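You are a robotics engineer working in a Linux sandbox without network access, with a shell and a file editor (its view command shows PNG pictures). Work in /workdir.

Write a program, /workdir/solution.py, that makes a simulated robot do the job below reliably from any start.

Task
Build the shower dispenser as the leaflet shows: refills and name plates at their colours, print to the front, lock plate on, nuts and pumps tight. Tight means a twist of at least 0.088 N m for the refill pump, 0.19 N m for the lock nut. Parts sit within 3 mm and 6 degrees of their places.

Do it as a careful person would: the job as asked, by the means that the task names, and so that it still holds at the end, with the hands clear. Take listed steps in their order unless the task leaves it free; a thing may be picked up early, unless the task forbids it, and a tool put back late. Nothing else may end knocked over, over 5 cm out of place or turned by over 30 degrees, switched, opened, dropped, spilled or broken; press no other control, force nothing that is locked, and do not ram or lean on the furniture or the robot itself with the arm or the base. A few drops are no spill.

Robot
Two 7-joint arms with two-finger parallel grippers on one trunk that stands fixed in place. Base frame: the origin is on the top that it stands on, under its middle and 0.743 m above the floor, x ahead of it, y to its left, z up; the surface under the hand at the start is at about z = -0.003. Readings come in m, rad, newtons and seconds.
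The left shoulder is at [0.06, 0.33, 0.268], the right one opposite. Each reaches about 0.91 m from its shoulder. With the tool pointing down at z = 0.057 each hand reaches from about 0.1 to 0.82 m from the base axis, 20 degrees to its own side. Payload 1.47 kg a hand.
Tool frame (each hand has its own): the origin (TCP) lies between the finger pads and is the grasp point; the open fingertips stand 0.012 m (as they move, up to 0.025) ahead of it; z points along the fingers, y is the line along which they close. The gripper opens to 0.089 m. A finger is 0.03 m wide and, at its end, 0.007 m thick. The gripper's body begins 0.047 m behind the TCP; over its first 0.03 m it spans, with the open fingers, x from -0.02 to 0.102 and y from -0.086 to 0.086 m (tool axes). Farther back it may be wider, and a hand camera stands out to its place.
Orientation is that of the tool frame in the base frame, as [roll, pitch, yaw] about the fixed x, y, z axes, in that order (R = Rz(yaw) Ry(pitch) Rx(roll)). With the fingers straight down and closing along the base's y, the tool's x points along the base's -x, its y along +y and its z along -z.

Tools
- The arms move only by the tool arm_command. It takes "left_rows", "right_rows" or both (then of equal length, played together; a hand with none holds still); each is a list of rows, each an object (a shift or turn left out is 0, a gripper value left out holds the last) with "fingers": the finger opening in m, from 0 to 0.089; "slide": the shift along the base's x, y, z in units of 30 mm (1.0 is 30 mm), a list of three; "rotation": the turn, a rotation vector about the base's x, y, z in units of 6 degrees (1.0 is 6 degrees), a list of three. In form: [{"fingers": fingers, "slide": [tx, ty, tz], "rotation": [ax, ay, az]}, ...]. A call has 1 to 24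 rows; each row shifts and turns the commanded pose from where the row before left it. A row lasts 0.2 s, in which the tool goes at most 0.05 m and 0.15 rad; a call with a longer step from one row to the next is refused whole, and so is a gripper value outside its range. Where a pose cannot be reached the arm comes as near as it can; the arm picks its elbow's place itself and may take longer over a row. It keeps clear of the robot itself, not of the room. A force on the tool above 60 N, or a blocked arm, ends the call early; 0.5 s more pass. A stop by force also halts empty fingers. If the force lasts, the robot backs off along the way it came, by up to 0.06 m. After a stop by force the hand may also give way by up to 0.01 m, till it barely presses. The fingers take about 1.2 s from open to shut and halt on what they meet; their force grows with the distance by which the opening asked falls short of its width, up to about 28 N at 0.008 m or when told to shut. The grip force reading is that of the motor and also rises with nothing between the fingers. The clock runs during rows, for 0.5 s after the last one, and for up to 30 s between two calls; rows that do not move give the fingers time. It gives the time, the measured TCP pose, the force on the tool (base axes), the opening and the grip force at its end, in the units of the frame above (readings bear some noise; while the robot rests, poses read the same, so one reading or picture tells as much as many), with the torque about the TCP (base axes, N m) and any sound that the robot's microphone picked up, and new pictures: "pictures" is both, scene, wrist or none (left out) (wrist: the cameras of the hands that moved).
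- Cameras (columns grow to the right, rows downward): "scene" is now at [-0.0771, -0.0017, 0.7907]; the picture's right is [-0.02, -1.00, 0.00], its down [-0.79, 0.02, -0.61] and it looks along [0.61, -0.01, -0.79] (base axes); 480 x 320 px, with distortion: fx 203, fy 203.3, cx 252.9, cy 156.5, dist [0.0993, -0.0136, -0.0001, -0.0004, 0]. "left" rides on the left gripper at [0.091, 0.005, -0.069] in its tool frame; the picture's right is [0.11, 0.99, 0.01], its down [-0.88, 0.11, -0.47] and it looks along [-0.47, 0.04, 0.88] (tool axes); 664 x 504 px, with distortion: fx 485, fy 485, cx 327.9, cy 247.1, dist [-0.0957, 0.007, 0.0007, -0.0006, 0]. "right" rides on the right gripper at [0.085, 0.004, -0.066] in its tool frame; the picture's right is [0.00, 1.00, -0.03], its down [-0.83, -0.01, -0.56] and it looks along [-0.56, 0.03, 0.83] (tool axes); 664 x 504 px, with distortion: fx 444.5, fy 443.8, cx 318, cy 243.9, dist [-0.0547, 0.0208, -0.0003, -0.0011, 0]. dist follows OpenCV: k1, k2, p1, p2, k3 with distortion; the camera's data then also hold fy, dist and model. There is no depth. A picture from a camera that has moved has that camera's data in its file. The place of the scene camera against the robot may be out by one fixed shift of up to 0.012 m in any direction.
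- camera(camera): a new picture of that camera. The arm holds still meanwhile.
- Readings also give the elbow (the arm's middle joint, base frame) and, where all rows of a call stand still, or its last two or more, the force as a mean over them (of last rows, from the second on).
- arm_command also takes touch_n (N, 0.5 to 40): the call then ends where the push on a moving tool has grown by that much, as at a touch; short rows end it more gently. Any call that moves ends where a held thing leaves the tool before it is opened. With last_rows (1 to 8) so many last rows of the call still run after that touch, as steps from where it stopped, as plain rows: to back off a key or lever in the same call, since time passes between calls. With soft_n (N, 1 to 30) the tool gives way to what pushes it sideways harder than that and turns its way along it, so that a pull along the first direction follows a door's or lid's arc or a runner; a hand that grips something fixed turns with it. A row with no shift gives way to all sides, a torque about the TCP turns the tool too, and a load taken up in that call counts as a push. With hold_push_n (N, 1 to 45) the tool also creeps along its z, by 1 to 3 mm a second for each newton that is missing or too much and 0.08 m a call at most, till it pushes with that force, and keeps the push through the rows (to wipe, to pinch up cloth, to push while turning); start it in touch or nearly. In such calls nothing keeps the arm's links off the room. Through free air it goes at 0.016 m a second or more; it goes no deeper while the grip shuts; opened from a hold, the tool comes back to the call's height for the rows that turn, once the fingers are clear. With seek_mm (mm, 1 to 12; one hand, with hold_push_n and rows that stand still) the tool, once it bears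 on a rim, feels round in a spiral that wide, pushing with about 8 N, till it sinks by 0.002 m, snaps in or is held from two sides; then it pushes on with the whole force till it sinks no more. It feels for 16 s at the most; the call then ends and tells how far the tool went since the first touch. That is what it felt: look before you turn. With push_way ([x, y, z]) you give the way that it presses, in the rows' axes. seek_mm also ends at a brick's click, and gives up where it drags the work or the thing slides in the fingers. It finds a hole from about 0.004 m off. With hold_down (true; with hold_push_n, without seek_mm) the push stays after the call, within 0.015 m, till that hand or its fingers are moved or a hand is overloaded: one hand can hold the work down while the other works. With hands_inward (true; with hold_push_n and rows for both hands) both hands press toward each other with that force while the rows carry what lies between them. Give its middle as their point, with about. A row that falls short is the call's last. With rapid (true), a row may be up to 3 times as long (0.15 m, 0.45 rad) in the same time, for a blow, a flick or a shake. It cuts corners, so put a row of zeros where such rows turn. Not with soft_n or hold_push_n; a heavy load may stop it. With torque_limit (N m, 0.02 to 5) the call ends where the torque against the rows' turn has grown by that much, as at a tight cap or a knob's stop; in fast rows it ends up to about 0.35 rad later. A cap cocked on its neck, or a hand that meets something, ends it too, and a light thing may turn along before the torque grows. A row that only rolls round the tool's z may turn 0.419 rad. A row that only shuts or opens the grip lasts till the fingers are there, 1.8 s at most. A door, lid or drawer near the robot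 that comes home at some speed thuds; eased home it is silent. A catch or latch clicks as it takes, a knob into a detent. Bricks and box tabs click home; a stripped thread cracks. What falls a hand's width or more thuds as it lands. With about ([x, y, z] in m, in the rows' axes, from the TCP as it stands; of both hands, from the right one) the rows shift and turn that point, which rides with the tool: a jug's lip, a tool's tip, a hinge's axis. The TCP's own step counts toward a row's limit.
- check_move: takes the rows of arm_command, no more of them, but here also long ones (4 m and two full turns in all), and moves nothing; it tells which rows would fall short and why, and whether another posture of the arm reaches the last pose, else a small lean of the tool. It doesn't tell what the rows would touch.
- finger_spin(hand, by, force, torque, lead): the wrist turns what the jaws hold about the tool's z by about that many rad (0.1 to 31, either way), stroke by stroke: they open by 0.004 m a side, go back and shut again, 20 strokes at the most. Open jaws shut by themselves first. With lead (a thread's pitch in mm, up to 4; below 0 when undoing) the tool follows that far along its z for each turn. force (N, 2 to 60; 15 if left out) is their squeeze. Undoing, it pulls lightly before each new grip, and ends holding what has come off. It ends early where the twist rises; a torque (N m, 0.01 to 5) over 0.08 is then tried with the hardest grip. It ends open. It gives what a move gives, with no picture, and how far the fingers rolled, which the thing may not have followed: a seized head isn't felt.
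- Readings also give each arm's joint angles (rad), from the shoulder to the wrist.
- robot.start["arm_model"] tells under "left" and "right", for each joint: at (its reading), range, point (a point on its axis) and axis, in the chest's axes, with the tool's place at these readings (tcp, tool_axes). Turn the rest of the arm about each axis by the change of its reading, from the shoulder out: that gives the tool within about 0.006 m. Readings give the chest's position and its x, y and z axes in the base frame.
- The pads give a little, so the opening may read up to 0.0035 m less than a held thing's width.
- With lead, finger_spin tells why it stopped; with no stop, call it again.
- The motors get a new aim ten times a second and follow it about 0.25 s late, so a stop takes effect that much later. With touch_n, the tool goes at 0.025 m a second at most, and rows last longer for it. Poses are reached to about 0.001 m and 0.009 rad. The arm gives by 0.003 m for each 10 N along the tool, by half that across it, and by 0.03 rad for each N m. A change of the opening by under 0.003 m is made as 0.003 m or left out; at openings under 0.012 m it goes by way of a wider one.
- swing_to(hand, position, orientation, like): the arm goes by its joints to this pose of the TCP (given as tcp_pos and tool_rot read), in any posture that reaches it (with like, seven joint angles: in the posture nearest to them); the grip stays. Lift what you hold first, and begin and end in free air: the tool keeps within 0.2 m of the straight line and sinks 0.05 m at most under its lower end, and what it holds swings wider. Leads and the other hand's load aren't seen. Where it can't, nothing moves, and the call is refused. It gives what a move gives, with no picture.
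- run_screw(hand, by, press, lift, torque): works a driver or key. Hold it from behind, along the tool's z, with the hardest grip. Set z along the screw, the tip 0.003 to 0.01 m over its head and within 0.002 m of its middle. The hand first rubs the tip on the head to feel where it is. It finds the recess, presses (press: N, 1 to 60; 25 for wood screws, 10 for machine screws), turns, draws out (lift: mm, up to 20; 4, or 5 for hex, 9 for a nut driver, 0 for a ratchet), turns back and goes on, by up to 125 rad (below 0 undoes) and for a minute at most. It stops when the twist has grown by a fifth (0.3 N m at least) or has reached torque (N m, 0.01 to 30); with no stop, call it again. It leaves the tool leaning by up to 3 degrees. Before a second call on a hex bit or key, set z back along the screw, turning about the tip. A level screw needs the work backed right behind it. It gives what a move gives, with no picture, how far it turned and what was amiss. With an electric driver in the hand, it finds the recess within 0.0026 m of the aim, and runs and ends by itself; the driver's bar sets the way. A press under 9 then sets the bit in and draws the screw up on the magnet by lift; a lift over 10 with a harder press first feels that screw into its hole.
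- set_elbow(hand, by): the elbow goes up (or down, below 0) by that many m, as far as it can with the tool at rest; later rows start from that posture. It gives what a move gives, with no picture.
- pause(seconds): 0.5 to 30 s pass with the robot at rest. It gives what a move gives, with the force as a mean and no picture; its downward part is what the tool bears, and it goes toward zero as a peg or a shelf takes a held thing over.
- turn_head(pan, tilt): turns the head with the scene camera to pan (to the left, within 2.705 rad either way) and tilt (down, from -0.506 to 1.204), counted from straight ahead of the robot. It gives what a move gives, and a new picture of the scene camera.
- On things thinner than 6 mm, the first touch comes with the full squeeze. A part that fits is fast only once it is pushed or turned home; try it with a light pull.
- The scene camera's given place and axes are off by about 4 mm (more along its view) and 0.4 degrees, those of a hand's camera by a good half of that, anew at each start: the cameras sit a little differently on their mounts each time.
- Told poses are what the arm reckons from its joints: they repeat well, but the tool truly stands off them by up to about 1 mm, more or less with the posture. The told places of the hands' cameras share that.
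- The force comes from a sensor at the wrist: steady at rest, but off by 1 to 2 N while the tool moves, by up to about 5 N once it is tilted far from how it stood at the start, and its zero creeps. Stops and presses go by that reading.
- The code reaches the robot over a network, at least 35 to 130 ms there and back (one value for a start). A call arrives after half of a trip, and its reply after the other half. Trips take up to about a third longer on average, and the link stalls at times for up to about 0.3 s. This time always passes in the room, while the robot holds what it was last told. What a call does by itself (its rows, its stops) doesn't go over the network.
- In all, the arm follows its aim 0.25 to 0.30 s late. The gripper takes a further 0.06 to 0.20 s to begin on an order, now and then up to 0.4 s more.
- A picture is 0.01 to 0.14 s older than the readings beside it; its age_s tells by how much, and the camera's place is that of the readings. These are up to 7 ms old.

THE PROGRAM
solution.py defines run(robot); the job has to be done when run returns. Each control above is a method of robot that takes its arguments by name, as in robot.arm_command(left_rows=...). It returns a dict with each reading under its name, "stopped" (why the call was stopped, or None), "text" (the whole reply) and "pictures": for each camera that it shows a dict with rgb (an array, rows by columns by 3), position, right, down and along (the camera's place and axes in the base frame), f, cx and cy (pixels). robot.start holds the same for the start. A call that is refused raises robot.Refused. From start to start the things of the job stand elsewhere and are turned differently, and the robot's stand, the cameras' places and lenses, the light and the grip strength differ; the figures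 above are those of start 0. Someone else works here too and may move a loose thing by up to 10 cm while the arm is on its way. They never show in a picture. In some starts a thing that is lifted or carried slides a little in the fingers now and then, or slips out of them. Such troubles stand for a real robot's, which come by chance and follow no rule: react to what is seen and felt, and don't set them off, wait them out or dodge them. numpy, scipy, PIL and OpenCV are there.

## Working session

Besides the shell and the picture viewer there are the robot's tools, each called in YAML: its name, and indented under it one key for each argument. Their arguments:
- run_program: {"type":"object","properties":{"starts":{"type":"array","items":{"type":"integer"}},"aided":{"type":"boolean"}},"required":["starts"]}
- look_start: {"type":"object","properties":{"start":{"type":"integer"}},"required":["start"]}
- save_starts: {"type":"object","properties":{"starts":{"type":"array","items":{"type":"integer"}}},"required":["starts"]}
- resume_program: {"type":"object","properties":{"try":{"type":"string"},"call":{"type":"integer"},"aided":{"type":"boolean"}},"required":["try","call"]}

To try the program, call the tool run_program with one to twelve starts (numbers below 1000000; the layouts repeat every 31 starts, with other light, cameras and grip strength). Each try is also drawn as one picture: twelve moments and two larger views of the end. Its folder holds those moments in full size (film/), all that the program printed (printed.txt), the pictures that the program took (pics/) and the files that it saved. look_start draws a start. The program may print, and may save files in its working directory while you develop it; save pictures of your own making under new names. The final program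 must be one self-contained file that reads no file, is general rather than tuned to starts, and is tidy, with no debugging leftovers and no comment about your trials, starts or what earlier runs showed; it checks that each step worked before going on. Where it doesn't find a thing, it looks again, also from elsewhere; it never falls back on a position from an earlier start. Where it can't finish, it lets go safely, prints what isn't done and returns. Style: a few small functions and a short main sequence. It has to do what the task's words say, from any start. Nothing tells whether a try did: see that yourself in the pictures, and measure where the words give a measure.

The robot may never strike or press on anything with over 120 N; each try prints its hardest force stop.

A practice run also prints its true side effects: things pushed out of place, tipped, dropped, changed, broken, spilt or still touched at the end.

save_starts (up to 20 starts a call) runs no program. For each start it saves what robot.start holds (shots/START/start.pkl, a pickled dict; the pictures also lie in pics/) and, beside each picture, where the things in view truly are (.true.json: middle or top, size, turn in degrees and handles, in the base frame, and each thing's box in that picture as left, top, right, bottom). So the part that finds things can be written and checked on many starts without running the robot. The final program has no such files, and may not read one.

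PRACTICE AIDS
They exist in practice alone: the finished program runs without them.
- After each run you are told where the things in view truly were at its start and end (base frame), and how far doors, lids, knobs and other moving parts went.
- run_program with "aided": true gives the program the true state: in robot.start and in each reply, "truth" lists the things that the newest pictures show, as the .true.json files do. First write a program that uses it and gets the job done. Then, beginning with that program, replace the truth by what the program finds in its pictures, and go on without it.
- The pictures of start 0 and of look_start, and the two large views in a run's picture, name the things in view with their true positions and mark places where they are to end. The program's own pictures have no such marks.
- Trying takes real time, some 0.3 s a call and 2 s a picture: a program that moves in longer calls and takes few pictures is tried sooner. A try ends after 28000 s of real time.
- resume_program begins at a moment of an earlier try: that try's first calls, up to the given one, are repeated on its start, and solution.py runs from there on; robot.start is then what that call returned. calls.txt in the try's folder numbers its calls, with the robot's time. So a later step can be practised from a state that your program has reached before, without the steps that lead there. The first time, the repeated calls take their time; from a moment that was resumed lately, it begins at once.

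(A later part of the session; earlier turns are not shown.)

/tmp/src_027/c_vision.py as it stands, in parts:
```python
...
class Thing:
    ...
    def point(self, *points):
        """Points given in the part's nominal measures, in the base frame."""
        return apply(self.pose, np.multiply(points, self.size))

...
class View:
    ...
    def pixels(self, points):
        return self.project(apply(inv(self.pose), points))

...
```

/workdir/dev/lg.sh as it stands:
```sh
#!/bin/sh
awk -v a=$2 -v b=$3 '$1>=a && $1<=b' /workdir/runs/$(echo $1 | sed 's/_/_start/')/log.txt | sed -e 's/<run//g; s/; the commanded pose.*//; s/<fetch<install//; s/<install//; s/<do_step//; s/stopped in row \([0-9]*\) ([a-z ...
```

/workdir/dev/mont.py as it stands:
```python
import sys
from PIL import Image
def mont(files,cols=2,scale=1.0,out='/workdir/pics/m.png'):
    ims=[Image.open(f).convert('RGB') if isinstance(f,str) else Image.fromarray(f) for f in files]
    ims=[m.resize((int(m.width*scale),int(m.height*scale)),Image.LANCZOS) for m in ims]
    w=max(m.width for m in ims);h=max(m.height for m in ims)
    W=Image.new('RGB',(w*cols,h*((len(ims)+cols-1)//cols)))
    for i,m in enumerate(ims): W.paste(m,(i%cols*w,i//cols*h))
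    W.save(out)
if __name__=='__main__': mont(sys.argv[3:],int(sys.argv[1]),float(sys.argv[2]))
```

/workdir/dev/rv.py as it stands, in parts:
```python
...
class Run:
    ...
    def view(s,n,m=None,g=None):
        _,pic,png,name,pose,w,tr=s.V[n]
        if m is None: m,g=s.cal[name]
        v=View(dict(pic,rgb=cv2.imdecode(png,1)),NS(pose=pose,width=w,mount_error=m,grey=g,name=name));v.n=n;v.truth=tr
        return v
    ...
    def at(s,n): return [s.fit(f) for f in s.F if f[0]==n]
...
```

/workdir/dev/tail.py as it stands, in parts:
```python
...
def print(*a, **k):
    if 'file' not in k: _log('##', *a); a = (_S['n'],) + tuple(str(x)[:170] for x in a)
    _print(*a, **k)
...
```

```bash
cd /workdir && grep -n "##\|DONE\|DEFER" runs/028_start73/log.txt | head -20 | cut -c1-120; grep -n "##\|DONE\|DEFER" runs/028_start56/log.txt | head -24 | cut -c1-120;  diff /tmp/src_024/f_handling.py src/f_handling.py | tail -90
```

```text
86:115 225 DONE orange refill
114:144 282 DONE purple refill
142:173 335 DONE teal refill
170:202 392 DONE orange name plate
199:232 447 DONE purple name plate
227:261 504 DONE teal name plate
254:289 555 DONE lock plate
260:297 567 DEFER brass nut
344:392 772 DONE brass nut
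350:400 784 DEFER brass nut
493:563 1104 DONE brass nut
604:683 1331 ## Once more, as the left arm fell short.
626:704 1397 ## Once more, as stopped in row 2 (left hand): the force on the tool changed by as much as was asked; the c
637:711 1406 ## Once more, as stopped in row 2 (left hand): the force on the tool changed by as much as was asked; the c
677:757 1490 ## Once more, as stopped in row 2 (left hand): the force on the tool changed by as much as was asked; the c
699:778 1557 ## Once more, as stopped in row 2 (left hand): the force on the tool changed by as much as was asked; the c
710:785 1567 ## Once more, as stopped in row 2 (left hand): the force on the tool changed by as much as was asked; the c
749:830 1649 ## Once more, as stopped in row 2 (left hand): the force on the tool changed by as much as was asked; the c
771:851 1715 ## Once more, as stopped in row 2 (left hand): the force on the tool changed by as much as was asked; the c
782:858 1724 ## Once more, as stopped in row 2 (left hand): the force on the tool changed by as much as was asked; the c
84:113 203 DONE teal refill
114:144 255 DONE purple refill
147:177 325 DONE orange refill
175:206 379 DONE teal name plate
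203:235 432 DONE purple name plate
235:267 492 DONE orange name plate
262:295 543 DONE lock plate
365:403 767 DONE brass nut
397:433 837 ## Once more, as the brass nut does not go into its seat.
475:511 991 DONE brass nut
661:709 1368 ## Once more, as the left arm fell short.
682:729 1432 ## Once more, as stopped in row 2 (left hand): the force on the tool changed by as much as was asked; the c
693:736 1442 ## Once more, as stopped in row 2 (left hand): the force on the tool changed by as much as was asked; the c
732:781 1524 ## Once more, as stopped in row 2 (left hand): the force on the tool changed by as much as was asked; the c
753:801 1591 ## Once more, as stopped in row 2 (left hand): the force on the tool changed by as much as was asked; the c
763:807 1600 ## Once more, as stopped in row 2 (left hand): the force on the tool changed by as much as was asked; the c
802:852 1676 ## Once more, as stopped in row 2 (left hand): the force on the tool changed by as much as was asked; the c
823:872 1744 ## Once more, as stopped in row 2 (left hand): the force on the tool changed by as much as was asked; the c
834:879 1755 ## Once more, as stopped in row 2 (left hand): the force on the tool changed by as much as was asked; the c
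850:890 1778 ## Once more, as stopped in row 7 (left hand): the force on the tool changed by as much as was asked; the c
879:928 1848 ## Once more, as stopped in row 2 (left hand): the force on the tool changed by as much as was asked; the c
900:948 1912 ## Once more, as stopped in row 2 (left hand): the force on the tool changed by as much as was asked; the c
910:954 1922 ## Once more, as stopped in row 2 (left hand): the force on the tool changed by as much as was asked; the c
927:966 1946 ## Once more, as stopped in row 7 (left hand): the force on the tool changed by as much as was asked; the c
---
>     """Makes sure that the part is where its pose says. Returns its pose as it is seen."""
181,182c246,247
<         if fit > GOOD_FIT and norm(seen.place - part.place) < 3:
<             return seen
---
>         if fit > FAIR_FIT and norm(seen.place - part.place) < 3:
>             return seen.pose
184a250,252
>             before = bench.stand.pose
>             bench.sight_stand(views[1:])
>             part.pose = bench.stand.pose @ inv(before) @ part.pose
189a258,262
> def turning_poses(part):
>     tips, width = THREADS[part.kind].tips * part.size, HOLDS[part.kind].standing[1] * part.size
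>     return [part.pose @ grasp_at(tips, width, yaw) for yaw in HOLDS[part.kind].yaws]
> 
> 
192,193c265
<     tools = [part.pose @ grasp for grasp in grasps(part, pitches=[0])]
<     start = max(tools, key=lambda tool: (-way * arm.wrist(tool) - WRIST_RANGE) % (2 * pi))
---
>     start = max(turning_poses(part), key=lambda tool: (-way * arm.wrist(tool) - WRIST_RANGE) % (2 * pi))
202,205c274,279
<     """Turns on in small steps until two readings in a row show the twist, or the wrist is at its end."""
<     while arm.wrist(arm.pose) > -WRIST_RANGE - 0.2:
<         arm.rows([{'rotation': [0, 0, -0.25], 'fingers': 0}])
<         if arm.twist > twist:
---
>     """Turns on in small steps until the twist is well passed or the jaws slip. Tells whether it was passed."""
>     arm.grip(0)
>     most = -np.inf
>     for _ in range(25):
>         arm.roll(-0.025, 1)
>         if (first := arm.twist) > twist:
207,208c281,284
<             if arm.twist > twist - 0.02:
<                 return True
---
>             most = max(most, min(first, arm.twist + 0.01))
>         if most > min(twist, arm.twist) + 0.07 or arm.wrist(arm.aim) < -WRIST_RANGE - 0.2:
>             break
>     return most > twist + 0.015
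211c287
< def screw(arm, part):
---
> def screw(bench, arm, part):
213,223c289,303
<     snug = False
<     for _ in range(20):
<         held, slack = wind_up(arm, part, -1), arm.twist
<         arm.grip(0 if snug else HOLDS[part.kind].width * part.size - 2)
<         snug = snug or arm.roll(-WRIST_RANGE - arm.wrist(arm.pose), 0.2, torque_limit=0.07)
<         tight = snug and tighten(arm, slack + THREADS[part.kind].twist)
<         part.pose = frame(*part.place, rz=heading((arm.pose @ held)[:, 0]))
<         if tight:
<             arm.grip(THREADS[part.kind].opening * part.size + 6)
<             return
<     raise Setback(f'the {part} does not get tight')
---
>     thread, start = THREADS[part.kind], min(turning_poses(part), key=lambda tool: abs(arm.wrist(tool)))
>     bench.travel(arm, start)
>     arm.grip(thread.opening * part.size + 6)
>     bench.descend(arm, start)
>     try:
>         for _ in range(20):
>             held, slack = wind_up(arm, part, -1), arm.twist
>             arm.grip(HOLDS[part.kind].standing[1] * part.size - 2)
>             tight = arm.roll(-WRIST_RANGE - arm.wrist(arm.aim), 0.2, torque_limit=0.07) and tighten(arm, slack + thread.twist)
>             part.pose = frame(*part.place, rz=heading((arm.pose @ held)[:, 0]))
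>             if tight:
>                 return
>         raise Setback(f'the {part} does not get tight')
>     finally:
>         arm.grip(thread.opening * part.size + 6)
231c311
<         arm.roll(WRIST_RANGE - arm.wrist(arm.pose), 0.2)
---
>         arm.roll(WRIST_RANGE - arm.wrist(arm.aim), 0.2)
233,234c313
<     part.pose = frame(z=THREADS[part.kind].travel * part.size) @ part.pose
<     held = wind_up(arm, part, 1)
---
>     held = wind_up(arm, part, 1) @ frame(z=HOLDS[part.kind].release * part.size)
235a315
>     arm.load, arm.picked_at = part.at(held), arm.pose @ held
237,239d316
<     arm.load, arm.picked_at = part.at(held), part.pose
< 
< 
```

```bash
cd /workdir && dev/lg.sh 028_73 570 600 150 | grep -v "see_load"; echo ...; dev/lg.sh 028_73 625 684 150 | grep -v "wind_up"
```

```text
571 1119 FIT inspect pump 0.83 [481.2 203.3 58.8] [54.3 0. ] d [0. -0.1 0.5] [0. 0. -6.9]
571 1119 PLAN ('left', 'pump', array([-90., 0.]), [(array([12. , 46.5]), '-0.3'), (array([12. , 46.5]), '1.9')]) dt0.0
572 1121 swing<fly<travel l [481.1 204. 219.5] y-35.4 F [-0.2, 0.2, -0.2] T 0.0 w89.0 [0.3 -0.1 -0. 2.2 0. 1.1 -0.3] 
573 1123 grip<pick l [481.2 203.4 220.5] y-35.8 F [0.1, 0.0, 0.0] T 0.01 w46.1 
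574 1127 move<descend<pick l [481.3 203.3 136.1] y-35.8 F [0.0, 0.1, 0.0] T 0.01 w46.1 
576 1128 FIT pick pump 0.84 [481.4 203.3 58.8] [53.5 0. ] d [0.3 -0. 0. ] [0. 0. -0.7]
577 1130 grip<pick l [481.3 203.4 136.3] y-35.8 F [0.0, 0.2, 0.0] T 0.01 w28.2 
578 1132 pick l [481.9 203.3 106. ] y-36.3 F [-0.1, 0.3, -0.2] T 0.01 w28.2 
579 1133 grip<pick l [482.1 203.2 106.3] y-36.3 F [0.0, 0.2, 0.1] T 0.01 w22.7 
580 1135 move<fly<travel l [481.3 203.3 296.1] y-36.3 F [0.0, 0.1, -0.4] T 0.0 w22.7 
581 1139 swing<fly<travel l [561.3 19.2 295.4] y77.4 F [0.0, 0.1, -0.4] T -0.01 w22.7 [0.5 0.4 0. 1.3 -0. 1.4 1.9] 
583 1140 FIT sight_stand<take_aim<insert stand 0.80 [581.5 14. -0.5] [167.4 0. ] d [-0.1 -0.6 0. ] [0. 0. -0.2]
583 1140 FIT take_aim<insert orange refill 0.83 [639. 0.8 13.3] [167.4 0. ] d [-0.4 -0.2 0. ] [0. 0. 0.]
584 1142 move<fly<travel l [561.3 19.4 295.6] y77.3 F [-0.1, 0.2, -0.3] T 0.0 w22.7 
585 1143 swing<fly<travel l [615.6 15.2 296.1] y78.5 F [0.0, 0.1, -0.5] T 0.01 w22.7 [0.5 0.7 0. 0.9 -0. 1.6 1.9] 
586 1144 move<fly<travel l [630.5 6.4 295.3] y78.5 F [0.1, 0.1, -0.6] T 0.0 w22.7 
587 1149 move<descend<insert l [638.9 1.8 200.7] y78.5 F [0.0, 0.0, -0.1] T -0.01 w22.7 
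589 1150 FIT sight_stand<take_aim<insert stand 0.80 [581.6 14.1 -0.5] [167.4 0. ] d [0.2 0.2 0. ] [0. 0. 0.]
589 1150 FIT take_aim<insert orange refill 0.91 [638.9 1. 13.3] [167.4 0. ] d [-0.2 0.1 0. ] [0. 0. 0.]
590 1154 insert l [638.6 1.6 179.6] y79.0 F [-0.1, 0.1, 0.1] T 0.0 w22.7 STOP7 touch
591 1156 grip<let_go<insert l [638.6 1.6 179.6] y79.0 F [-0.2, 0.3, -0.1] T 0.0 w46.7 
592 1157 move<fly<travel l [638.8 1.3 219.5] y79.0 F [0.3, -0.3, -0.2] T -0.01 w46.7 
593 1161 swing<fly<travel l [639.2 1. 220. ] y-88.1 F [-0.1, 0.0, -0.3] T 0.0 w46.7 [0.5 0.8 0. 1. -0. 1.4 -1. ] 
594 1162 grip<screw<fasten l [639.2 1.1 219.8] y-88.1 F [-0.1, 0.0, -0.4] T -0.01 w57.9 
595 1164 move<descend<screw l [639. 1.5 180.8] y-88.1 F [0.0, 0.1, -0.1] T 0.0 w57.9 
596 1166 grip<wind_up<screw l [639. 1.5 180.8] y-88.1 F [-0.1, 0.0, -0.2] T 0.0 w51.8 
597 1168 roll<wind_up<screw l [639.5 1.5 180.5] y91.8 F [-0.1, 0.1, -0.1] T 0.0 w51.8 
598 1170 grip<screw<fasten l [638.6 1.2 180.7] y91.8 F [-0.7, 0.1, -0.1] T 0.0 w22.7 
599 1176 roll<screw<fasten l [638. 0.7 178.4] y-178.8 F [-3.0, -0.8, -0.3] T 0.02 w22.7 
600 1177 grip<wind_up<screw l [639.1 0.8 180.6] y-178.4 F [0.0, -0.1, 0.0] T 0.01 w52.5 
...
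627 1222 grip<unscrew<fasten l [638.4 -0.1 180.5] y-123.5 F [-3.9, 2.3, 1.3] T -0.01 w22.7 
628 1227 roll<unscrew<fasten l [638.9 1.2 182.6] y119.5 F [-6.7, 4.1, 4.7] T -0.01 w22.7 
632 1234 grip<unscrew<fasten l [639.8 -1.4 177.3] y-61.0 F [2.5, 1.2, -0.1] T 0.0 w22.4 
633 1238 roll<unscrew<fasten l [637.9 2.1 178.9] y118.8 F [-9.5, 9.1, 4.4] T -0.02 w22.4 
637 1245 grip<unscrew<fasten l [644.8 1.1 180.4] y-60.1 F [7.1, 4.4, 0.7] T -0.03 w34.6 
638 1248 roll<unscrew<fasten l [636.7 -8.4 182. ] y118.7 F [-7.4, -0.4, 4.6] T -0.01 w34.6 
642 1255 grip<unscrew<fasten l [638.8 1.6 176.6] y-61.0 F [-7.9, 0.5, 2.0] T -0.07 w22.7 
643 1259 roll<unscrew<fasten l [646.6 5.7 178.3] y119.9 F [10.2, -0.8, 0.0] T -0.1 w22.7 
647 1266 grip<unscrew<fasten l [636. -2.4 182.1] y-60.5 F [2.6, 2.3, 2.6] T -0.04 w22.4 
648 1270 roll<unscrew<fasten l [630.7 -2.9 183.6] y118.6 F [-11.3, 6.1, 9.4] T -0.07 w22.4 
650 1273 FREED
651 1274 move<fly<park l [642.2 -0.5 218.8] y119.7 F [-0.3, 0.2, -0.4] T -0.01 w51.8 
652 1275 move<fly<park l [640.8 -1.5 221.1] y119.7 F [-0.1, 0.3, -0.2] T -0.01 w51.8 
653 1278 swing<fly<park l [280.9 371.8 560.2] y45.7 F [-0.4, 0.4, 0.1] T -0.01 w51.8 [-0.2 -0.5 0. 1.5 -0. 2.2 0.6] 
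654 1281 swing<fly<travel r [479.7 -110.1 339.9] y89.9 F [0.9, 0.7, -0.1] T 0.01 w39.7 [0.3 -0. 0.2 1.7 0. 1.4 -1.1] 
655 1283 grip<look<look_over r [480.3 -110.1 339.9] y89.8 F [0.6, 0.5, -0.2] T 0.01 w89.0 
658 1286 swing<fly<travel r [610.2 -240.6 339.9] y0.0 F [1.1, 0.4, -0.2] T 0.01 w89.0 [0.2 0.3 -0. 1.3 0. 1.5 0.1] 
661 1290 swing<fly<travel r [479.8 -369.9 340. ] y-90.0 F [0.9, 0.6, -0.5] T 0.01 w89.0 [-0.1 -0.2 0. 1.9 0. 1.4 1.5] 
664 1293 swing<fly<park r [281. -372.2 560.1] y-45.9 F [0.9, 0.8, -0.1] T 0.0 w89.0 [-0.2 -0.5 -0. 1.5 -0. 2.2 0.6] 
665 1295 swing<fly<travel l [480.3 369.9 340.4] y89.9 F [-0.3, 0.1, 0.0] T 0.0 w51.8 [-0.1 -0.2 0. 1.9 0. 1.4 1.5] 
666 1297 grip<look<look_over l [480.2 369.8 340.4] y89.8 F [-0.2, 0.1, -0.2] T 0.0 w89.0 
669 1300 swing<fly<travel l [610.2 239.2 339.5] y-0.1 F [-0.1, 0.2, -0.3] T 0.01 w89.0 [0.1 0.3 0. 1.3 -0. 1.5 0.2] 
672 1304 swing<fly<travel l [479.7 109.3 340.6] y-90.1 F [-0.1, 0.0, -0.1] T 0.0 w89.0 [0.3 -0. 0.1 1.7 0. 1.4 -1.1] 
674 1305 FIT survey stand 0.78 [576.6 7.2 -0.5] [164.5 0. ] d [-5. -6.9 0. ] [0. 0. -2.9]
674 1305 FIT detect<survey pump 0.80 [568.4 188.9 59.3] [81.2 0. ] d [0.4 0.9 0.5] [0. 0. -0.1]
674 1305 FIT detect<survey pump 0.75 [656.3 174.6 59.4] [100.8 0. ] d [0.3 0.6 0.5] [0. 0. -3.6]
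674 1305 FIT detect<survey pump 0.50 [305. 24.9 60. ] [23.1 0. ] d [-1. -1.1 1.2] [0. 0. -0.1]
675 1322 swing<fly<travel l [480.2 129.8 340.3] y90.2 F [-0.1, -0.1, -0.2] T -0.01 w89.0 [0.3 -0. 0.2 1.8 0. 1.4 2. ] 
678 1326 swing<fly<travel l [582.1 16.7 339.8] y0.0 F [-0.1, 0.0, -0.2] T -0.01 w89.0 [0.6 0.5 -0. 1. 0. 1.6 0.5] 
681 1330 swing<fly<travel l [470.3 -119.7 339.8] y-90.0 F [0.0, 0.0, 0.0] T -0.01 w89.0 [0.8 0.5 0. 1. -0. 1.6 -0.7] 
683 1331 FIT detect<survey pump 0.38 [425.3 -407.1 14.7] [-179.4 90. ] d [-2.7 -3.1 -3. ] [0. -0. 0.6]
683 1331 FIT detect<survey pump 0.48 [305.3 103.5 54.6] [0.9 0. ] d [1.3 -0.5 -4.3] [0. 0. 0.9]
683 1331 SURVEY ['pump', 'pump', 'pump'] dt63
683 1331 ## Once more, as the left arm fell short.
684 1364 swing<fly<travel l [439.7 209.5 219.6] y171.3 F [0.0, -0.1, -0.1] T 0.0 w89.0 [0.8 -0.3 -0.5 2.3 -0.1 1.1 -2.9] 
```

```bash
cd /workdir && dev/lg.sh 028_73 600 650 130 | cut -d' ' -f1,3- ; sed -n '628p;633p' runs/028_start73/calls.txt | cut -c1-400
```

```text
600 grip<wind_up<screw l [639.1 0.8 180.6] y-178.4 F [0.0, -0.1, 0.0] T 0.01 w52.5 
601 roll<wind_up<screw l [638.9 1.1 180.9] y1.4 F [-0.1, 0.1, -0.1] T 0.0 w52.5 
602 grip<screw<fasten l [638.8 0.7 180.9] y1.3 F [0.0, -0.2, 0.1] T 0.0 w22.7 
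603 roll<screw<fasten l [638.3 0.7 179.3] y-178.8 F [-3.1, -0.7, -0.1] T 0.0 w22.7 
604 grip<wind_up<screw l [638.7 0.9 180.8] y-178.5 F [0.0, 0.1, -0.2] T -0.01 w52.5 
605 roll<wind_up<screw l [638.9 0.5 180.5] y1.3 F [0.1, 0.2, -0.1] T 0.01 w52.5 
606 grip<screw<fasten l [638.8 0.7 180.5] y1.1 F [-0.1, 0.0, -0.1] T 0.0 w22.7 
607 roll<screw<fasten l [638.5 0.8 179.1] y-178.7 F [-3.7, -0.8, -0.1] T 0.01 w22.7 
608 grip<wind_up<screw l [639.3 0.6 181.2] y-178.2 F [-0.3, 0.1, -0.1] T 0.0 w51.2 
609 roll<wind_up<screw l [639.3 1.4 181.3] y1.3 F [0.2, 0.3, 0.2] T 0.01 w51.2 
610 grip<screw<fasten l [639.4 0.5 180.3] y1.3 F [0.1, 0.0, -0.1] T 0.0 w22.7 
611 roll<screw<fasten l [638.6 1.7 179.7] y-91.0 F [-1.0, 1.9, 0.1] T -0.06 w22.7 STOP10 torque
612 grip<tighten<screw l [638.6 1.6 179.7] y-91.0 F [-1.2, 2.7, 0.1] T -0.04 w22.7 
613 roll<tighten<screw l [638.6 1.6 179.7] y-92.2 F [-1.4, 2.6, 0.0] T 0.05 w22.7 
614 roll<tighten<screw l [638.7 1.7 179.7] y-93.6 F [-1.2, 2.7, 0.0] T 0.06 w22.7 
615 roll<tighten<screw l [638.7 1.6 179.7] y-95.0 F [-1.4, 3.3, 0.0] T 0.06 w22.7 
616 roll<tighten<screw l [638.7 1.6 179.7] y-96.5 F [-1.3, 3.5, -0.1] T 0.06 w22.7 
617 roll<tighten<screw l [638.7 1.5 179.7] y-97.9 F [-1.4, 3.4, -0.1] T 0.06 w22.7 
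618 roll<tighten<screw l [638.7 1.5 179.6] y-98.9 F [-1.4, 2.9, -0.1] T 0.31 w22.7 
620 grip<screw<fasten l [638.9 0.6 178.4] y-99.6 F [-0.2, 0.2, -0.1] T 0.0 w57.9 
622 FIT check_seat<fasten pump 0.80 [638.6 -0.4 126.5] [160.8 0. ] d [-0.1 -1.4 -0.5] [0. 0. -1.2]
623 grip<wind_up<unscrew l [638.9 0.6 178.3] y-99.6 F [-0.2, 0.2, -0.1] T 0.0 w51.8 
624 move<wind_up<unscrew l [637.7 -1.4 179. ] y-99.6 F [-0.1, 0.0, 0.1] T 0.0 w51.8 
625 move<wind_up<unscrew l [638.8 -0.1 180.3] y-99.6 F [-0.1, 0.1, 0.1] T -0.01 w51.8 
626 roll<wind_up<unscrew l [639.2 -0.4 180.4] y-123.6 F [-0.1, 0.0, 0.1] T 0.0 w51.8 
627 grip<unscrew<fasten l [638.4 -0.1 180.5] y-123.5 F [-3.9, 2.3, 1.3] T -0.01 w22.7 
628 roll<unscrew<fasten l [638.9 1.2 182.6] y119.5 F [-6.7, 4.1, 4.7] T -0.01 w22.7 
629 grip<wind_up<unscrew l [638.8 1.2 182.6] y119.7 F [-0.4, -0.1, -0.3] T 0.0 w51.2 
630 move<wind_up<unscrew l [638.9 -2.3 177.9] y118.7 F [-0.4, 0.2, 0.0] T 0.0 w51.2 
631 roll<wind_up<unscrew l [639.1 -2. 177.5] y-61.1 F [0.0, 0.1, -0.2] T 0.0 w51.2 
632 grip<unscrew<fasten l [639.8 -1.4 177.3] y-61.0 F [2.5, 1.2, -0.1] T 0.0 w22.4 
633 roll<unscrew<fasten l [637.9 2.1 178.9] y118.8 F [-9.5, 9.1, 4.4] T -0.02 w22.4 
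634 grip<wind_up<unscrew l [637.8 2.2 178.8] y118.8 F [-0.1, 0.2, -0.1] T 0.0 w51.8 
635 move<wind_up<unscrew l [639.9 -4.4 179.3] y119.3 F [-0.3, 0.1, 0.0] T 0.0 w51.8 
636 roll<wind_up<unscrew l [640.2 -3.9 178.6] y-60.8 F [-0.2, 0.2, -0.3] T 0.0 w51.8 
637 grip<unscrew<fasten l [644.8 1.1 180.4] y-60.1 F [7.1, 4.4, 0.7] T -0.03 w34.6 
638 roll<unscrew<fasten l [636.7 -8.4 182. ] y118.7 F [-7.4, -0.4, 4.6] T -0.01 w34.6 
639 grip<wind_up<unscrew l [636.6 -8.4 182. ] y118.7 F [-0.2, 0.3, 0.0] T 0.0 w51.5 
640 move<wind_up<unscrew l [640.7 2.1 177.6] y119.6 F [-1.3, -1.0, 0.5] T -0.01 w51.8 
641 roll<wind_up<unscrew l [642.1 3.7 177.7] y-60.8 F [-0.6, 0.0, 0.0] T -0.01 w51.8 
642 grip<unscrew<fasten l [638.8 1.6 176.6] y-61.0 F [-7.9, 0.5, 2.0] T -0.07 w22.7 
643 roll<unscrew<fasten l [646.6 5.7 178.3] y119.9 F [10.2, -0.8, 0.0] T -0.1 w22.7 
644 grip<wind_up<unscrew l [646.7 5.8 178.3] y119.9 F [-0.2, 0.1, 0.0] T 0.0 w51.8 
645 move<wind_up<unscrew l [634.2 -2.2 179. ] y119.0 F [0.6, 0.6, -0.4] T -0.02 w51.8 
646 roll<wind_up<unscrew l [633.9 -2.2 179.1] y-60.6 F [0.9, 1.4, -1.0] T 0.0 w51.8 
647 grip<unscrew<fasten l [636. -2.4 182.1] y-60.5 F [2.6, 2.3, 2.6] T -0.04 w22.4 
648 roll<unscrew<fasten l [630.7 -2.9 183.6] y118.6 F [-11.3, 6.1, 9.4] T -0.07 w22.4 
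649 grip<wind_up<unscrew l [630.6 -2.8 183.6] y118.5 F [-0.2, 0.1, 0.0] T -0.01 w51.8 
650 move<wind_up<unscrew l [641.3 -1.5 175.4] y119.7 F [-0.2, -0.4, 0.2] T -0.01 w51.8 
650 SETBACK move<wind_up<unscrew the left arm fell short
650 FREED
628 1227.2 s arm_command
633 1238.0 s arm_command
```

```bash
cd /workdir && dev/lg.sh 028_61 205 245 170
```

```text
206 374 FIT check_seat teal name plate 0.54 [629.4 -76.3 10.7] [16.9 0. ] d [-0.3 0.4 0.4] [0. 0. 0.9]
206 374 DONE teal name plate
207 376 move<fly<travel r [630.7 -79.4 219.9] y-74.7 F [-0.5, 0.5, -0.2] T -0.02 w70.0 
208 382 swing<fly<travel r [468.2 -242. 219.6] y174.8 F [-0.1, 0.3, 0.2] T -0.01 w70.0 [0.4 -0.2 -0.2 2.2 -0. 1.1 -2.8] 
209 383 grip<look<inspect r [468.2 -242. 219.6] y174.8 F [-0.3, 0.0, 0.2] T -0.01 w88.8 
212 389 swing<fly<travel r [726.8 -266.7 219.7] y-5.2 F [-0.2, -0.1, 0.6] T -0.01 w88.8 [0.1 0.8 -0. 0.9 0. 1.4 0.2] 
213 390 move<fly<travel r [726.6 -266.5 219.5] y-5.1 F [-0.4, 0.1, 0.3] T -0.01 w88.8 
215 390 FIT inspect purple name plate 0.93 [597.2 -254.1 0.2] [84. 0.] d [-0.2 0.2 0.5] [0. 0. 6.]
215 390 PLAN ('right', 'purple name plate', array([-90., 0.]), [(array([12. , 69.9]), '-0.2'), (array([2.2, 50.3]), '-1.7')]) dt0.0
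216 393 swing<fly<travel r [597.3 -254.2 219.9] y-5.8 F [0.2, -0.1, 0.4] T -0.01 w88.8 [0.2 0.2 -0. 1.8 0. 1.1 0.2] 
217 394 grip<pick r [597.8 -253.8 219.7] y-6.1 F [-0.2, -0.1, 0.2] T 0.0 w70.0 
218 401 move<descend<pick r [597.3 -253.9 68.2] y-6.2 F [0.0, -0.1, 0.2] T 0.0 w70.0 
220 402 FIT pick purple name plate 0.70 [596.7 -255.2 0.2] [84.1 0. ] d [-0.5 -1.1 0. ] [0. 0. 0.1]
221 403 grip<pick r [597.4 -253.9 68.5] y-6.2 F [-0.2, -0.1, 0.2] T 0.0 w52.1 
222 405 pick r [597. -255. 43.8] y-6.2 F [-0.1, 0.2, 0.5] T -0.01 w52.1 
223 407 grip<pick r [596.9 -255.1 43.8] y-6.2 F [-0.2, 0.2, 0.6] T -0.01 w45.9 
224 409 move<fly<travel r [596.7 -255.1 238.7] y-6.1 F [-0.3, 0.2, 0.3] T -0.01 w45.9 
225 411 swing<fly<travel r [495.5 -115.3 238.2] y-73.9 F [0.1, -0.2, 0.0] T -0.01 w45.9 [0.4 0. 0.1 2. -0. 1.1 1.8] 
227 412 FIT see_load<take_aim<insert purple name plate 0.80 [495.3 -115.3 195.4] [17.3 0.4] d [-0. -0.1 -2.1] [-0.1 -0. 1.2]
227 412 FIT see_load<take_aim<insert purple name plate 0.92 [495.4 -116.4 196.3] [17. 0.6] d [0.1 -1.2 1.7] [-0.4 -0.1 0.9]
227 412 FIT sight_stand<take_aim<insert stand 0.75 [557.1 -38.8 -3.5] [15.9 0. ] d [0.4 -0.3 0. ] [0. 0. -0.1]
228 414 swing<fly<travel r [573.2 -93.8 237.5] y-75.1 F [-0.3, -0.1, 0.2] T -0.01 w45.9 [0.5 0.3 -0. 1.6 0. 1.2 1.7] 
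229 421 move<descend<insert r [572.9 -93.6 77.9] y-75.1 F [0.0, 0.1, -0.3] T -0.01 w45.9 
231 422 FIT see_load<take_aim<insert purple name plate 0.58 [573.1 -93.5 32.9] [16.1 0.2] d [0.2 -0. 0.6] [-0.1 -0. 0.1]
231 422 FIT see_load<take_aim<insert purple name plate 0.73 [573.6 -96.4 21.5] [15.7 2.4] d [0.7 -2.9 -3.9] [-2.2 -0.6 -0.3]
231 422 FIT sight_stand<take_aim<insert stand 0.71 [557.1 -38.8 -3.5] [15.9 0. ] d [-0. 0.1 0. ] [0. 0. 0.]
232 425 insert r [572.9 -93.7 68.2] y-75.1 F [-0.2, 0.2, 0.5] T -0.01 w45.9 STOP6 touch
233 426 insert r [573.9 -93.3 68.3] y-75.1 F [-0.4, -0.6, 4.9] T -0.01 w45.9 
235 427 FIT see_load<insert purple name plate 0.62 [574.2 -93.2 14.1] [15.7 0.4] d [-0. -0. -0.1] [-0. -0. -0.4]
235 427 FIT see_load<insert purple name plate 0.74 [574.3 -94.9 25.3] [15.4 0.5] d [0.1 -1.8 2.1] [-0.1 -0. -0.8]
236 429 grip<let_go<insert r [573.8 -93.3 68.2] y-75.1 F [-0.1, 0.1, 0.3] T -0.01 w70.0 
238 430 FIT check_seat purple name plate 0.18 [569.5 -91.8 10.9] [17.4 0. ] d [-3.1 1.5 0.6] [0. 0. 1.5]
239 432 move<fly<travel r [572.2 -93.5 217.1] y-75.6 F [0.0, 0.0, -0.3] T -0.01 w70.0 
240 433 move<fly<travel r [573.7 -94.4 219.6] y-74.8 F [-0.2, 0.2, 0.0] T -0.01 w70.0 
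241 435 swing<fly<travel r [673.2 -176.5 260. ] y-39.9 F [-0.4, -0.1, 0.1] T -0.01 w70.0 [0.2 0.6 0. 1.1 -0. 1.4 0.9] 
242 436 grip<look<check_seat r [672.7 -176.5 259.9] y-39.8 F [-0.3, 0.0, 0.1] T -0.01 w88.8 
244 437 FIT sight_stand<check_seat stand 0.85 [556.9 -37.7 -3.5] [16.1 0. ] d [-0.2 1.1 0. ] [0. 0. 0.2]
244 437 FIT check_seat purple name plate 0.25 [571.1 -89.6 11. ] [18. 0.] d [-1.6 2.6 0.7] [0. 0. 1.9]
245 440 swing<fly<travel r [531.5 -216.2 260.3] y-108.3 F [0.1, -0.1, 0.2] T -0.01 w88.8 [0.3 0. -0. 1.9 0. 1.2 2.1] 
```

```bash
cd /workdir && python3 dev/rv.py 028_61 227 231 235 v231 v238 244
```

```text
(no output)
```

View /workdir/pics/m.png

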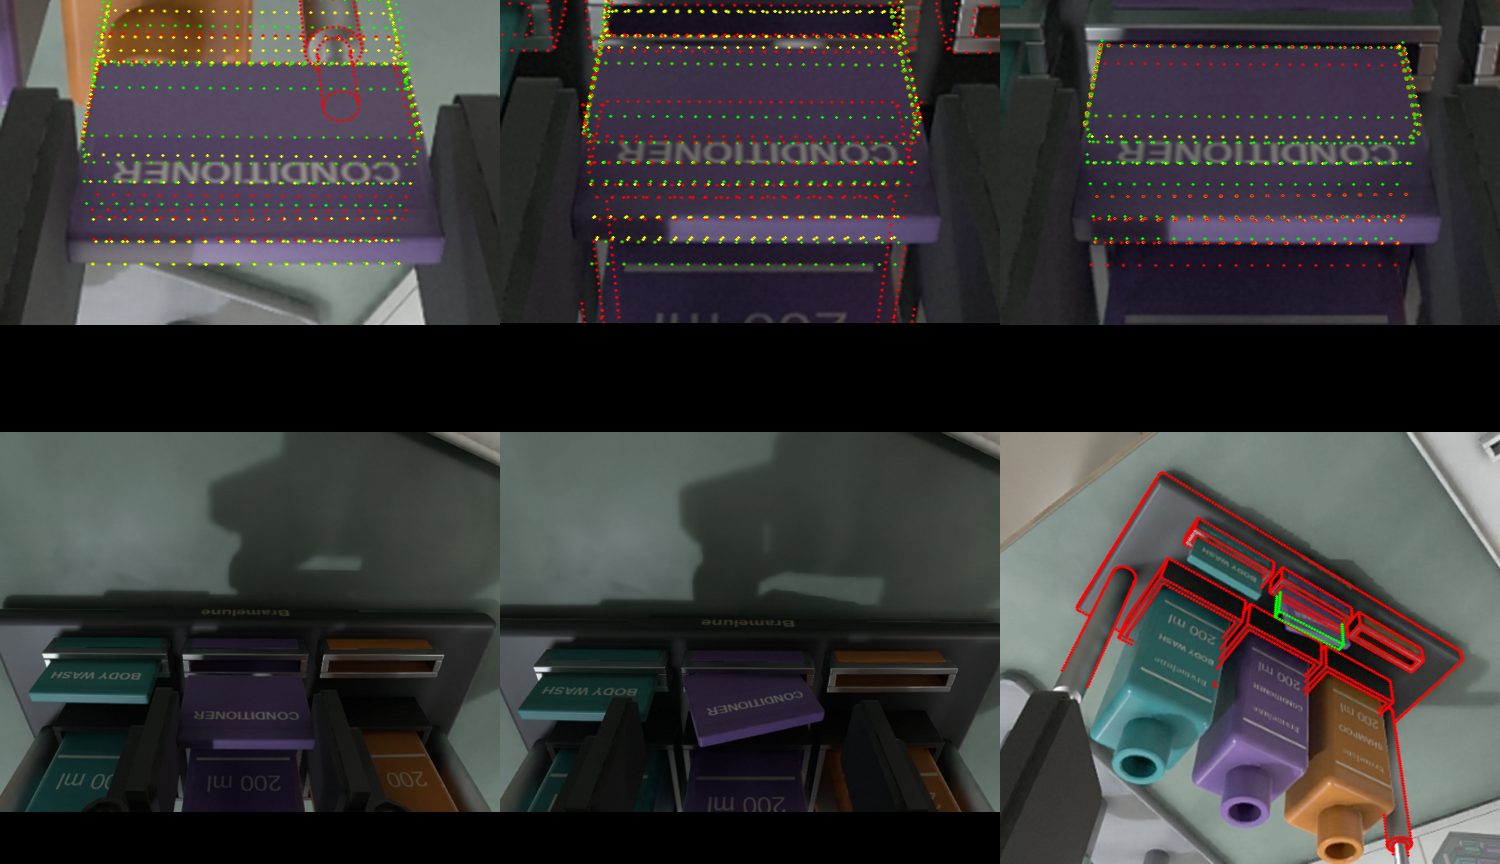

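```bash
cd /workdir && for r in 48 51; do grep -n "SETBACK" runs/028_start$r/log.txt | cut -d: -f2 | cut -c1-130; done; dev/lg.sh 028_51 288 304 170 | grep -v "fly<"
```

```text
100 188 SETBACK call<move<fly the teal refill slipped out of the fingers
233 435 SETBACK call<move<descend the teal name plate slipped out of the fingers
284 541 SETBACK call<move<descend the teal name plate slipped out of the fingers
379 736 SETBACK check_seat<run<run the purple name plate is not in its place
448 922 SETBACK call<swing<fly it found no way there; nothing moved
501 1066 SETBACK call<swing<fly it found no way there; nothing moved
573 1239 SETBACK call<swing<fly it found no way there; nothing moved
645 1413 SETBACK call<swing<fly it found no way there; nothing moved
698 1557 SETBACK call<swing<fly it found no way there; nothing moved
132 250 SETBACK call<move<fly the purple refill slipped out of the fingers
312 598 SETBACK check_seat<run<run the orange name plate is not in its place
405 819 SETBACK call<swing<fly it found no way there; nothing moved
476 978 SETBACK call<swing<fly it found no way there; nothing moved
547 1142 SETBACK call<swing<fly it found no way there; nothing moved
792 1689 SETBACK move<descend<screw stopped in row 3 (left hand)
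814 1746 SETBACK move<wind_up<screw stopped in row 1 (left hand)
854 1842 SETBACK confirm<inspect<run the brass nut is not where it was expected
889 1929 SETBACK confirm<inspect<run the brass nut is not where it was expected
924 2008 SETBACK confirm<inspect<run the brass nut is not where it was expected
959 2098 SETBACK confirm<inspect<run the brass nut is not where it was expected
994 2184 SETBACK confirm<inspect<run the brass nut is not where it was expected
288 559 grip<pick r [458.7 -140.6 43.3] y6.5 F [0.2, 0.4, 0.7] T -0.01 w43.7 
292 566 FIT see_load<take_aim<insert orange name plate 0.78 [465.4 44.6 195.8] [-85.6 0.1] d [0.1 -0.2 0.6] [0. -0. -0.1]
292 566 FIT see_load<take_aim<insert orange name plate 0.76 [466.1 44.7 194.9] [-85.5 0.4] d [0.8 -0.1 -0.3] [-0. 0.4 -0. ]
292 566 FIT sight_stand<take_aim<insert stand 0.76 [516.8 72.7 -3.6] [-85.5 0. ] d [0.2 0. 0. ] [0. 0. -0.]
294 576 move<descend<insert r [458.7 125.4 76.3] y-175.5 F [0.3, 0.6, 0.4] T -0.01 w43.7 
296 578 FIT see_load<take_aim<insert orange name plate 0.79 [458.7 125.1 34. ] [-85.1 0.1] d [-0.1 0.1 0.1] [-0. 0.2 0.5]
296 578 FIT see_load<take_aim<insert orange name plate 0.85 [458.5 125.2 33.9] [-85.4 0.9] d [-0.3 0.1 0.1] [-0.1 0.9 0.2]
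296 578 FIT sight_stand<take_aim<insert stand 0.71 [516.4 72.6 -3.6] [-85.4 0. ] d [-0.3 -0.1 0. ] [0. 0. 0.1]
297 581 insert r [458.6 125.3 65.3] y-176.0 F [0.4, 0.6, 0.6] T -0.01 w43.7 STOP6 touch
298 582 insert r [459.1 125.4 65.3] y-176.0 F [-0.3, -1.3, 4.3] T 0.01 w43.7 
300 583 FIT see_load<insert orange name plate 0.81 [459.5 125.4 18. ] [-85.3 0.1] d [-0. 0.1 1. ] [0. -0. 0.3]
300 583 FIT see_load<insert orange name plate 0.84 [459.2 125.4 23. ] [-85.7 0.8] d [-0.3 0.1 -0.1] [-0.1 0.8 -0. ]
301 585 grip<let_go<insert r [458.1 124.9 62.4] y-176.0 F [0.4, 0.4, 0.5] T -0.01 w67.6 
303 586 FIT check_seat orange name plate 0.04 [459.5 124. 9.7] [-85.5 0. ] d [1.1 -0.6 0.2] [0. 0. -0.1]
```

```bash
cd /workdir && for r in runs/028_*; do echo -n "${r#*start}: "; awk '/ PLAN /{match($0,/\x27, \x27[a-z ]*\x27/); k=substr($0,RSTART+4,RLENGTH-5); sub(/(orange|purple|teal|brass) /,"",k)} /FIT see_load<insert/{if(p!=$1)printf "[%s stuck@%s] ",k,$1; p=$1} /TEXT.*first touch/{match($0,/\[-?[0-9][^]]*\]/); printf "seek%s ",substr($0,RSTART,RLENGTH)}' $r/log.txt; echo; done
```

```text
44: 
46: [nut stuck@421] seek[0.0003, 0.0029, -0.0004] [nut stuck@437] seek[0.0009, 0.0035, -0.0003] [nut stuck@452] seek[0.0005, 0.0027, -0.0004] [nut stuck@518] seek[-0.0025, -0.0001, -0.0006] [nut stuck@532] seek[-0.0014, -0.0021, -0.0006] [nut stuck@547] seek[-0.0032, 0.0, 0.0] [nut stuck@613] seek[-0.0025, -0.0001, 0.0] [nut stuck@628] seek[-0.0024, 0.0002, 0.0] [nut stuck@644] seek[-0.0026, -0.0001, 0.0] [nut stuck@711] seek[-0.0032, 0.0, 0.0] [nut stuck@725] seek[-0.003, -0.0004, 0.0001] [nut stuck@741] seek[-0.0027, -0.0005, 0.0] 
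47: [name plate stuck@261] [pump stuck@586] seek[0.0012, 0.0011, -0.0053] [pump stuck@651] seek[-0.0008, 0.0016, -0.005] 
48: [name plate stuck@367] 
50: [name plate stuck@266] [nut stuck@391] seek[-0.0004, 0.0027, 0.0] [nut stuck@406] seek[0.0006, 0.0034, 0.0] [nut stuck@420] seek[-0.0002, 0.0027, 0.0] [nut stuck@486] seek[0.0005, 0.0028, 0.0] [nut stuck@500] seek[-0.0003, 0.0036, 0.0] [nut stuck@515] seek[-0.0024, 0.0003, 0.0] [nut stuck@581] seek[0.0002, 0.0026, 0.0] [nut stuck@597] seek[0.0005, 0.0027, 0.0] [nut stuck@613] seek[0.0007, -0.0022, 0.0] [nut stuck@681] seek[0.0004, 0.003, 0.0] [nut stuck@698] seek[0.0001, 0.003, 0.0] [nut stuck@715] seek[0.0004, 0.0031, 0.0] [nut stuck@782] seek[0.0008, 0.0033, 0.0] [nut stuck@798] seek[0.0004, 0.0027, 0.0] [nut stuck@813] seek[0.0005, 0.0025, 0.0] 
51: [name plate stuck@239] seek[-0.0024, -0.0007, -0.0116] [name plate stuck@300] 
53: [name plate stuck@303] seek[-0.0028, -0.0011, -0.0107] [name plate stuck@336] seek[-0.0025, -0.0004, -0.0105] [name plate stuck@370] [nut stuck@591] seek[-0.0015, -0.0011, 0.0] 
56: [refill stuck@173] seek[-0.0023, -0.002, -0.0002] [name plate stuck@263] seek[-0.0009, -0.0006, -0.0118] [nut stuck@323] seek[-0.001, 0.0005, -0.0084] [nut stuck@432] seek[-0.0038, 0.0075, 0.0002] [nut stuck@447] seek[-0.0013, 0.0007, -0.0089] 
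59: [name plate stuck@214] seek[-0.0012, -0.0003, -0.0112] 
60: [name plate stuck@204] [name plate stuck@266] seek[-0.0029, 0.0002, -0.0095] [pump stuck@542] [pump stuck@619] 
61: [name plate stuck@202] seek[-0.0001, -0.0009, -0.0125] [name plate stuck@235] 
73: 
```

```bash
cd /workdir/dev && cat t24.py | head -40; python3 - <<'E'
from rv import *
R=Run('027_2')
n=[n for n in R.V if R.V[n][6]][50]
print(n,R.V[n][6][:2])
E
ls ../runs | tr '\n' ' '
```

```text
# stand estimate at insertions: stand alone / assembly / both, against the arm's calibrated pose
from rv import *
import re
out=[]
for name in sys.argv[2:]:
    R=Run(name);cal={}
    for l in open(R.d+'/log.txt'):
        if m:=re.search(r'CAL (\w+) \[(.*?)\] \[(.*?)\]',l): cal[m[1]]=frame(*np.fromstring(m[2],sep=' '),rz=np.radians(np.fromstring(m[3],sep=' ')[0]))
    F=[f for f in R.F if 'take_aim' in f[1] and f[2][0]=='stand'];seen=set()
    for a,b in zip(F,F[1:]):
        if not 2<b[0]-a[0]<7 or R.V[b[0]][4][2,3]>R.V[a[0]][4][2,3]-20: continue
        fa=R.fit(a);V=[R.view(a[0]),R.view(b[0])]
        for v in V:
            load=Thing(*max((f for f in R.F if f[0]==v.n and f[1].startswith('see_load')),key=lambda f:f[7])[6]);v.blank(load.surface())
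        B=Bench(NS(start=pickle.load(open('/workdir/shots/0/start.pkl','rb'))));B.stand=fa.thing
        B.mounted=[o for o in fa.others if o.kind!='leaflet' and abs(apply(inv(B.stand.pose),o.place)-[0,-25,65]).__lt__([100,33,65]).all()]
        if (load.kind,len(B.mounted)) in seen: continue
        seen.add((load.kind,len(B.mounted)))
        C=cal[V[0].arm.name];z=cal['right'][2,3];S=frame(z=z-C[2,3])@C;B.move_stand(S);p=apply(inv(C),load.place)
        r=[refine(B.stand,V,B.mounted,sigma=SLIDING),refine(B.stand,V[1:],B.mounted,sigma=SLIDING),refine(B.assembly(),V,sigma=SLIDING),refine(B.assembly(),V[1:],sigma=SLIDING)]
        B.move_stand(C);r+=[refine(B.stand,V,B.mounted,sigma=SLIDING),refine(B.assembly(),V,sigma=SLIDING)]
        out.append((load.kind,[norm((apply(t.pose,p)-load.place)[:2]) for t,f in r],[f for t,f in r]))
pickle.dump(out,open(sys.argv[1],'wb'))
198 [{'name': 'dispenser stand', 'centre': [0.522, -0.11, 0.064], 'size': [0.236, 0.115, 0.142], 'yaw': 176.0, 'tilt': 0, 'foot_top_z': [-0.007, 0.135]}, {'name': 'shampoo refill', 'centre': [0.486, 0.014, 0.017], 'size': [0.048, 0.048, 0.126], 'yaw': -2.0, 'tilt': 90, 'foot_top_z': [-0.007, 0.041]}]
002_start1 004_start0 005_start0 006_start0 007_start0 007_start31 008_start0 009_start0 010_start0 011_start0 012_start0 013_start0 014_start0 015_start0 016_start0 017_start0 018_start1 018_start2 019_start11 019_start13 019_start17 019_start18 019_start20 019_start21 019_start26 019_start27 019_start3 019_start4 019_start6 019_start9 020_start32 020_start36 020_start38 021_start32 022_start33 022_start35 022_start37 022_start39 022_start40 022_start41 022_start43 022_start45 023_start40 024_start34 024_start37 024_start41 024_start42 024_start43 024_start45 024_start49 024_start52 024_start54 024_start55 024_start57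 024_start58 025_start43 025_start49 026_start43 026_start49 027_start1 027_start2 027_start3 027_start4 028_start44 028_start46 028_start47 028_start48 028_start50 028_start51 028_start53 028_start56 028_start59 028_start60 028_start61 028_start73 
```

```bash
cd /workdir/dev && cat > t25.py <<'E'
from rv import *
ims=[]
for name,n in [('47',261),('48',367),('50',266),('51',239),('51',300),('53',303),('53',336),('53',370),('56',263),('59',214),('60',204),('60',266)]:
    R=Run('028_'+name);v=R.view(n);f=R.at(n)[0]
    c=v.pixels(f.thing.point([0,0,8]))[0].astype(int)
    im=v.lens['rgb'][c[1]-70:c[1]+70,c[0]-115:c[0]+115]
    im=cv2.resize((255*(im/255)**0.6).astype(np.uint8),None,fx=2.15,fy=2.15,interpolation=cv2.INTER_CUBIC)
    cv2.putText(im,f'{name} {n} {v.arm.name}',(5,18),0,0.6,(255,255,0),2);ims.append(im)
mont(ims,3)
E
python3 t25.py
```

```text
(no output)
```

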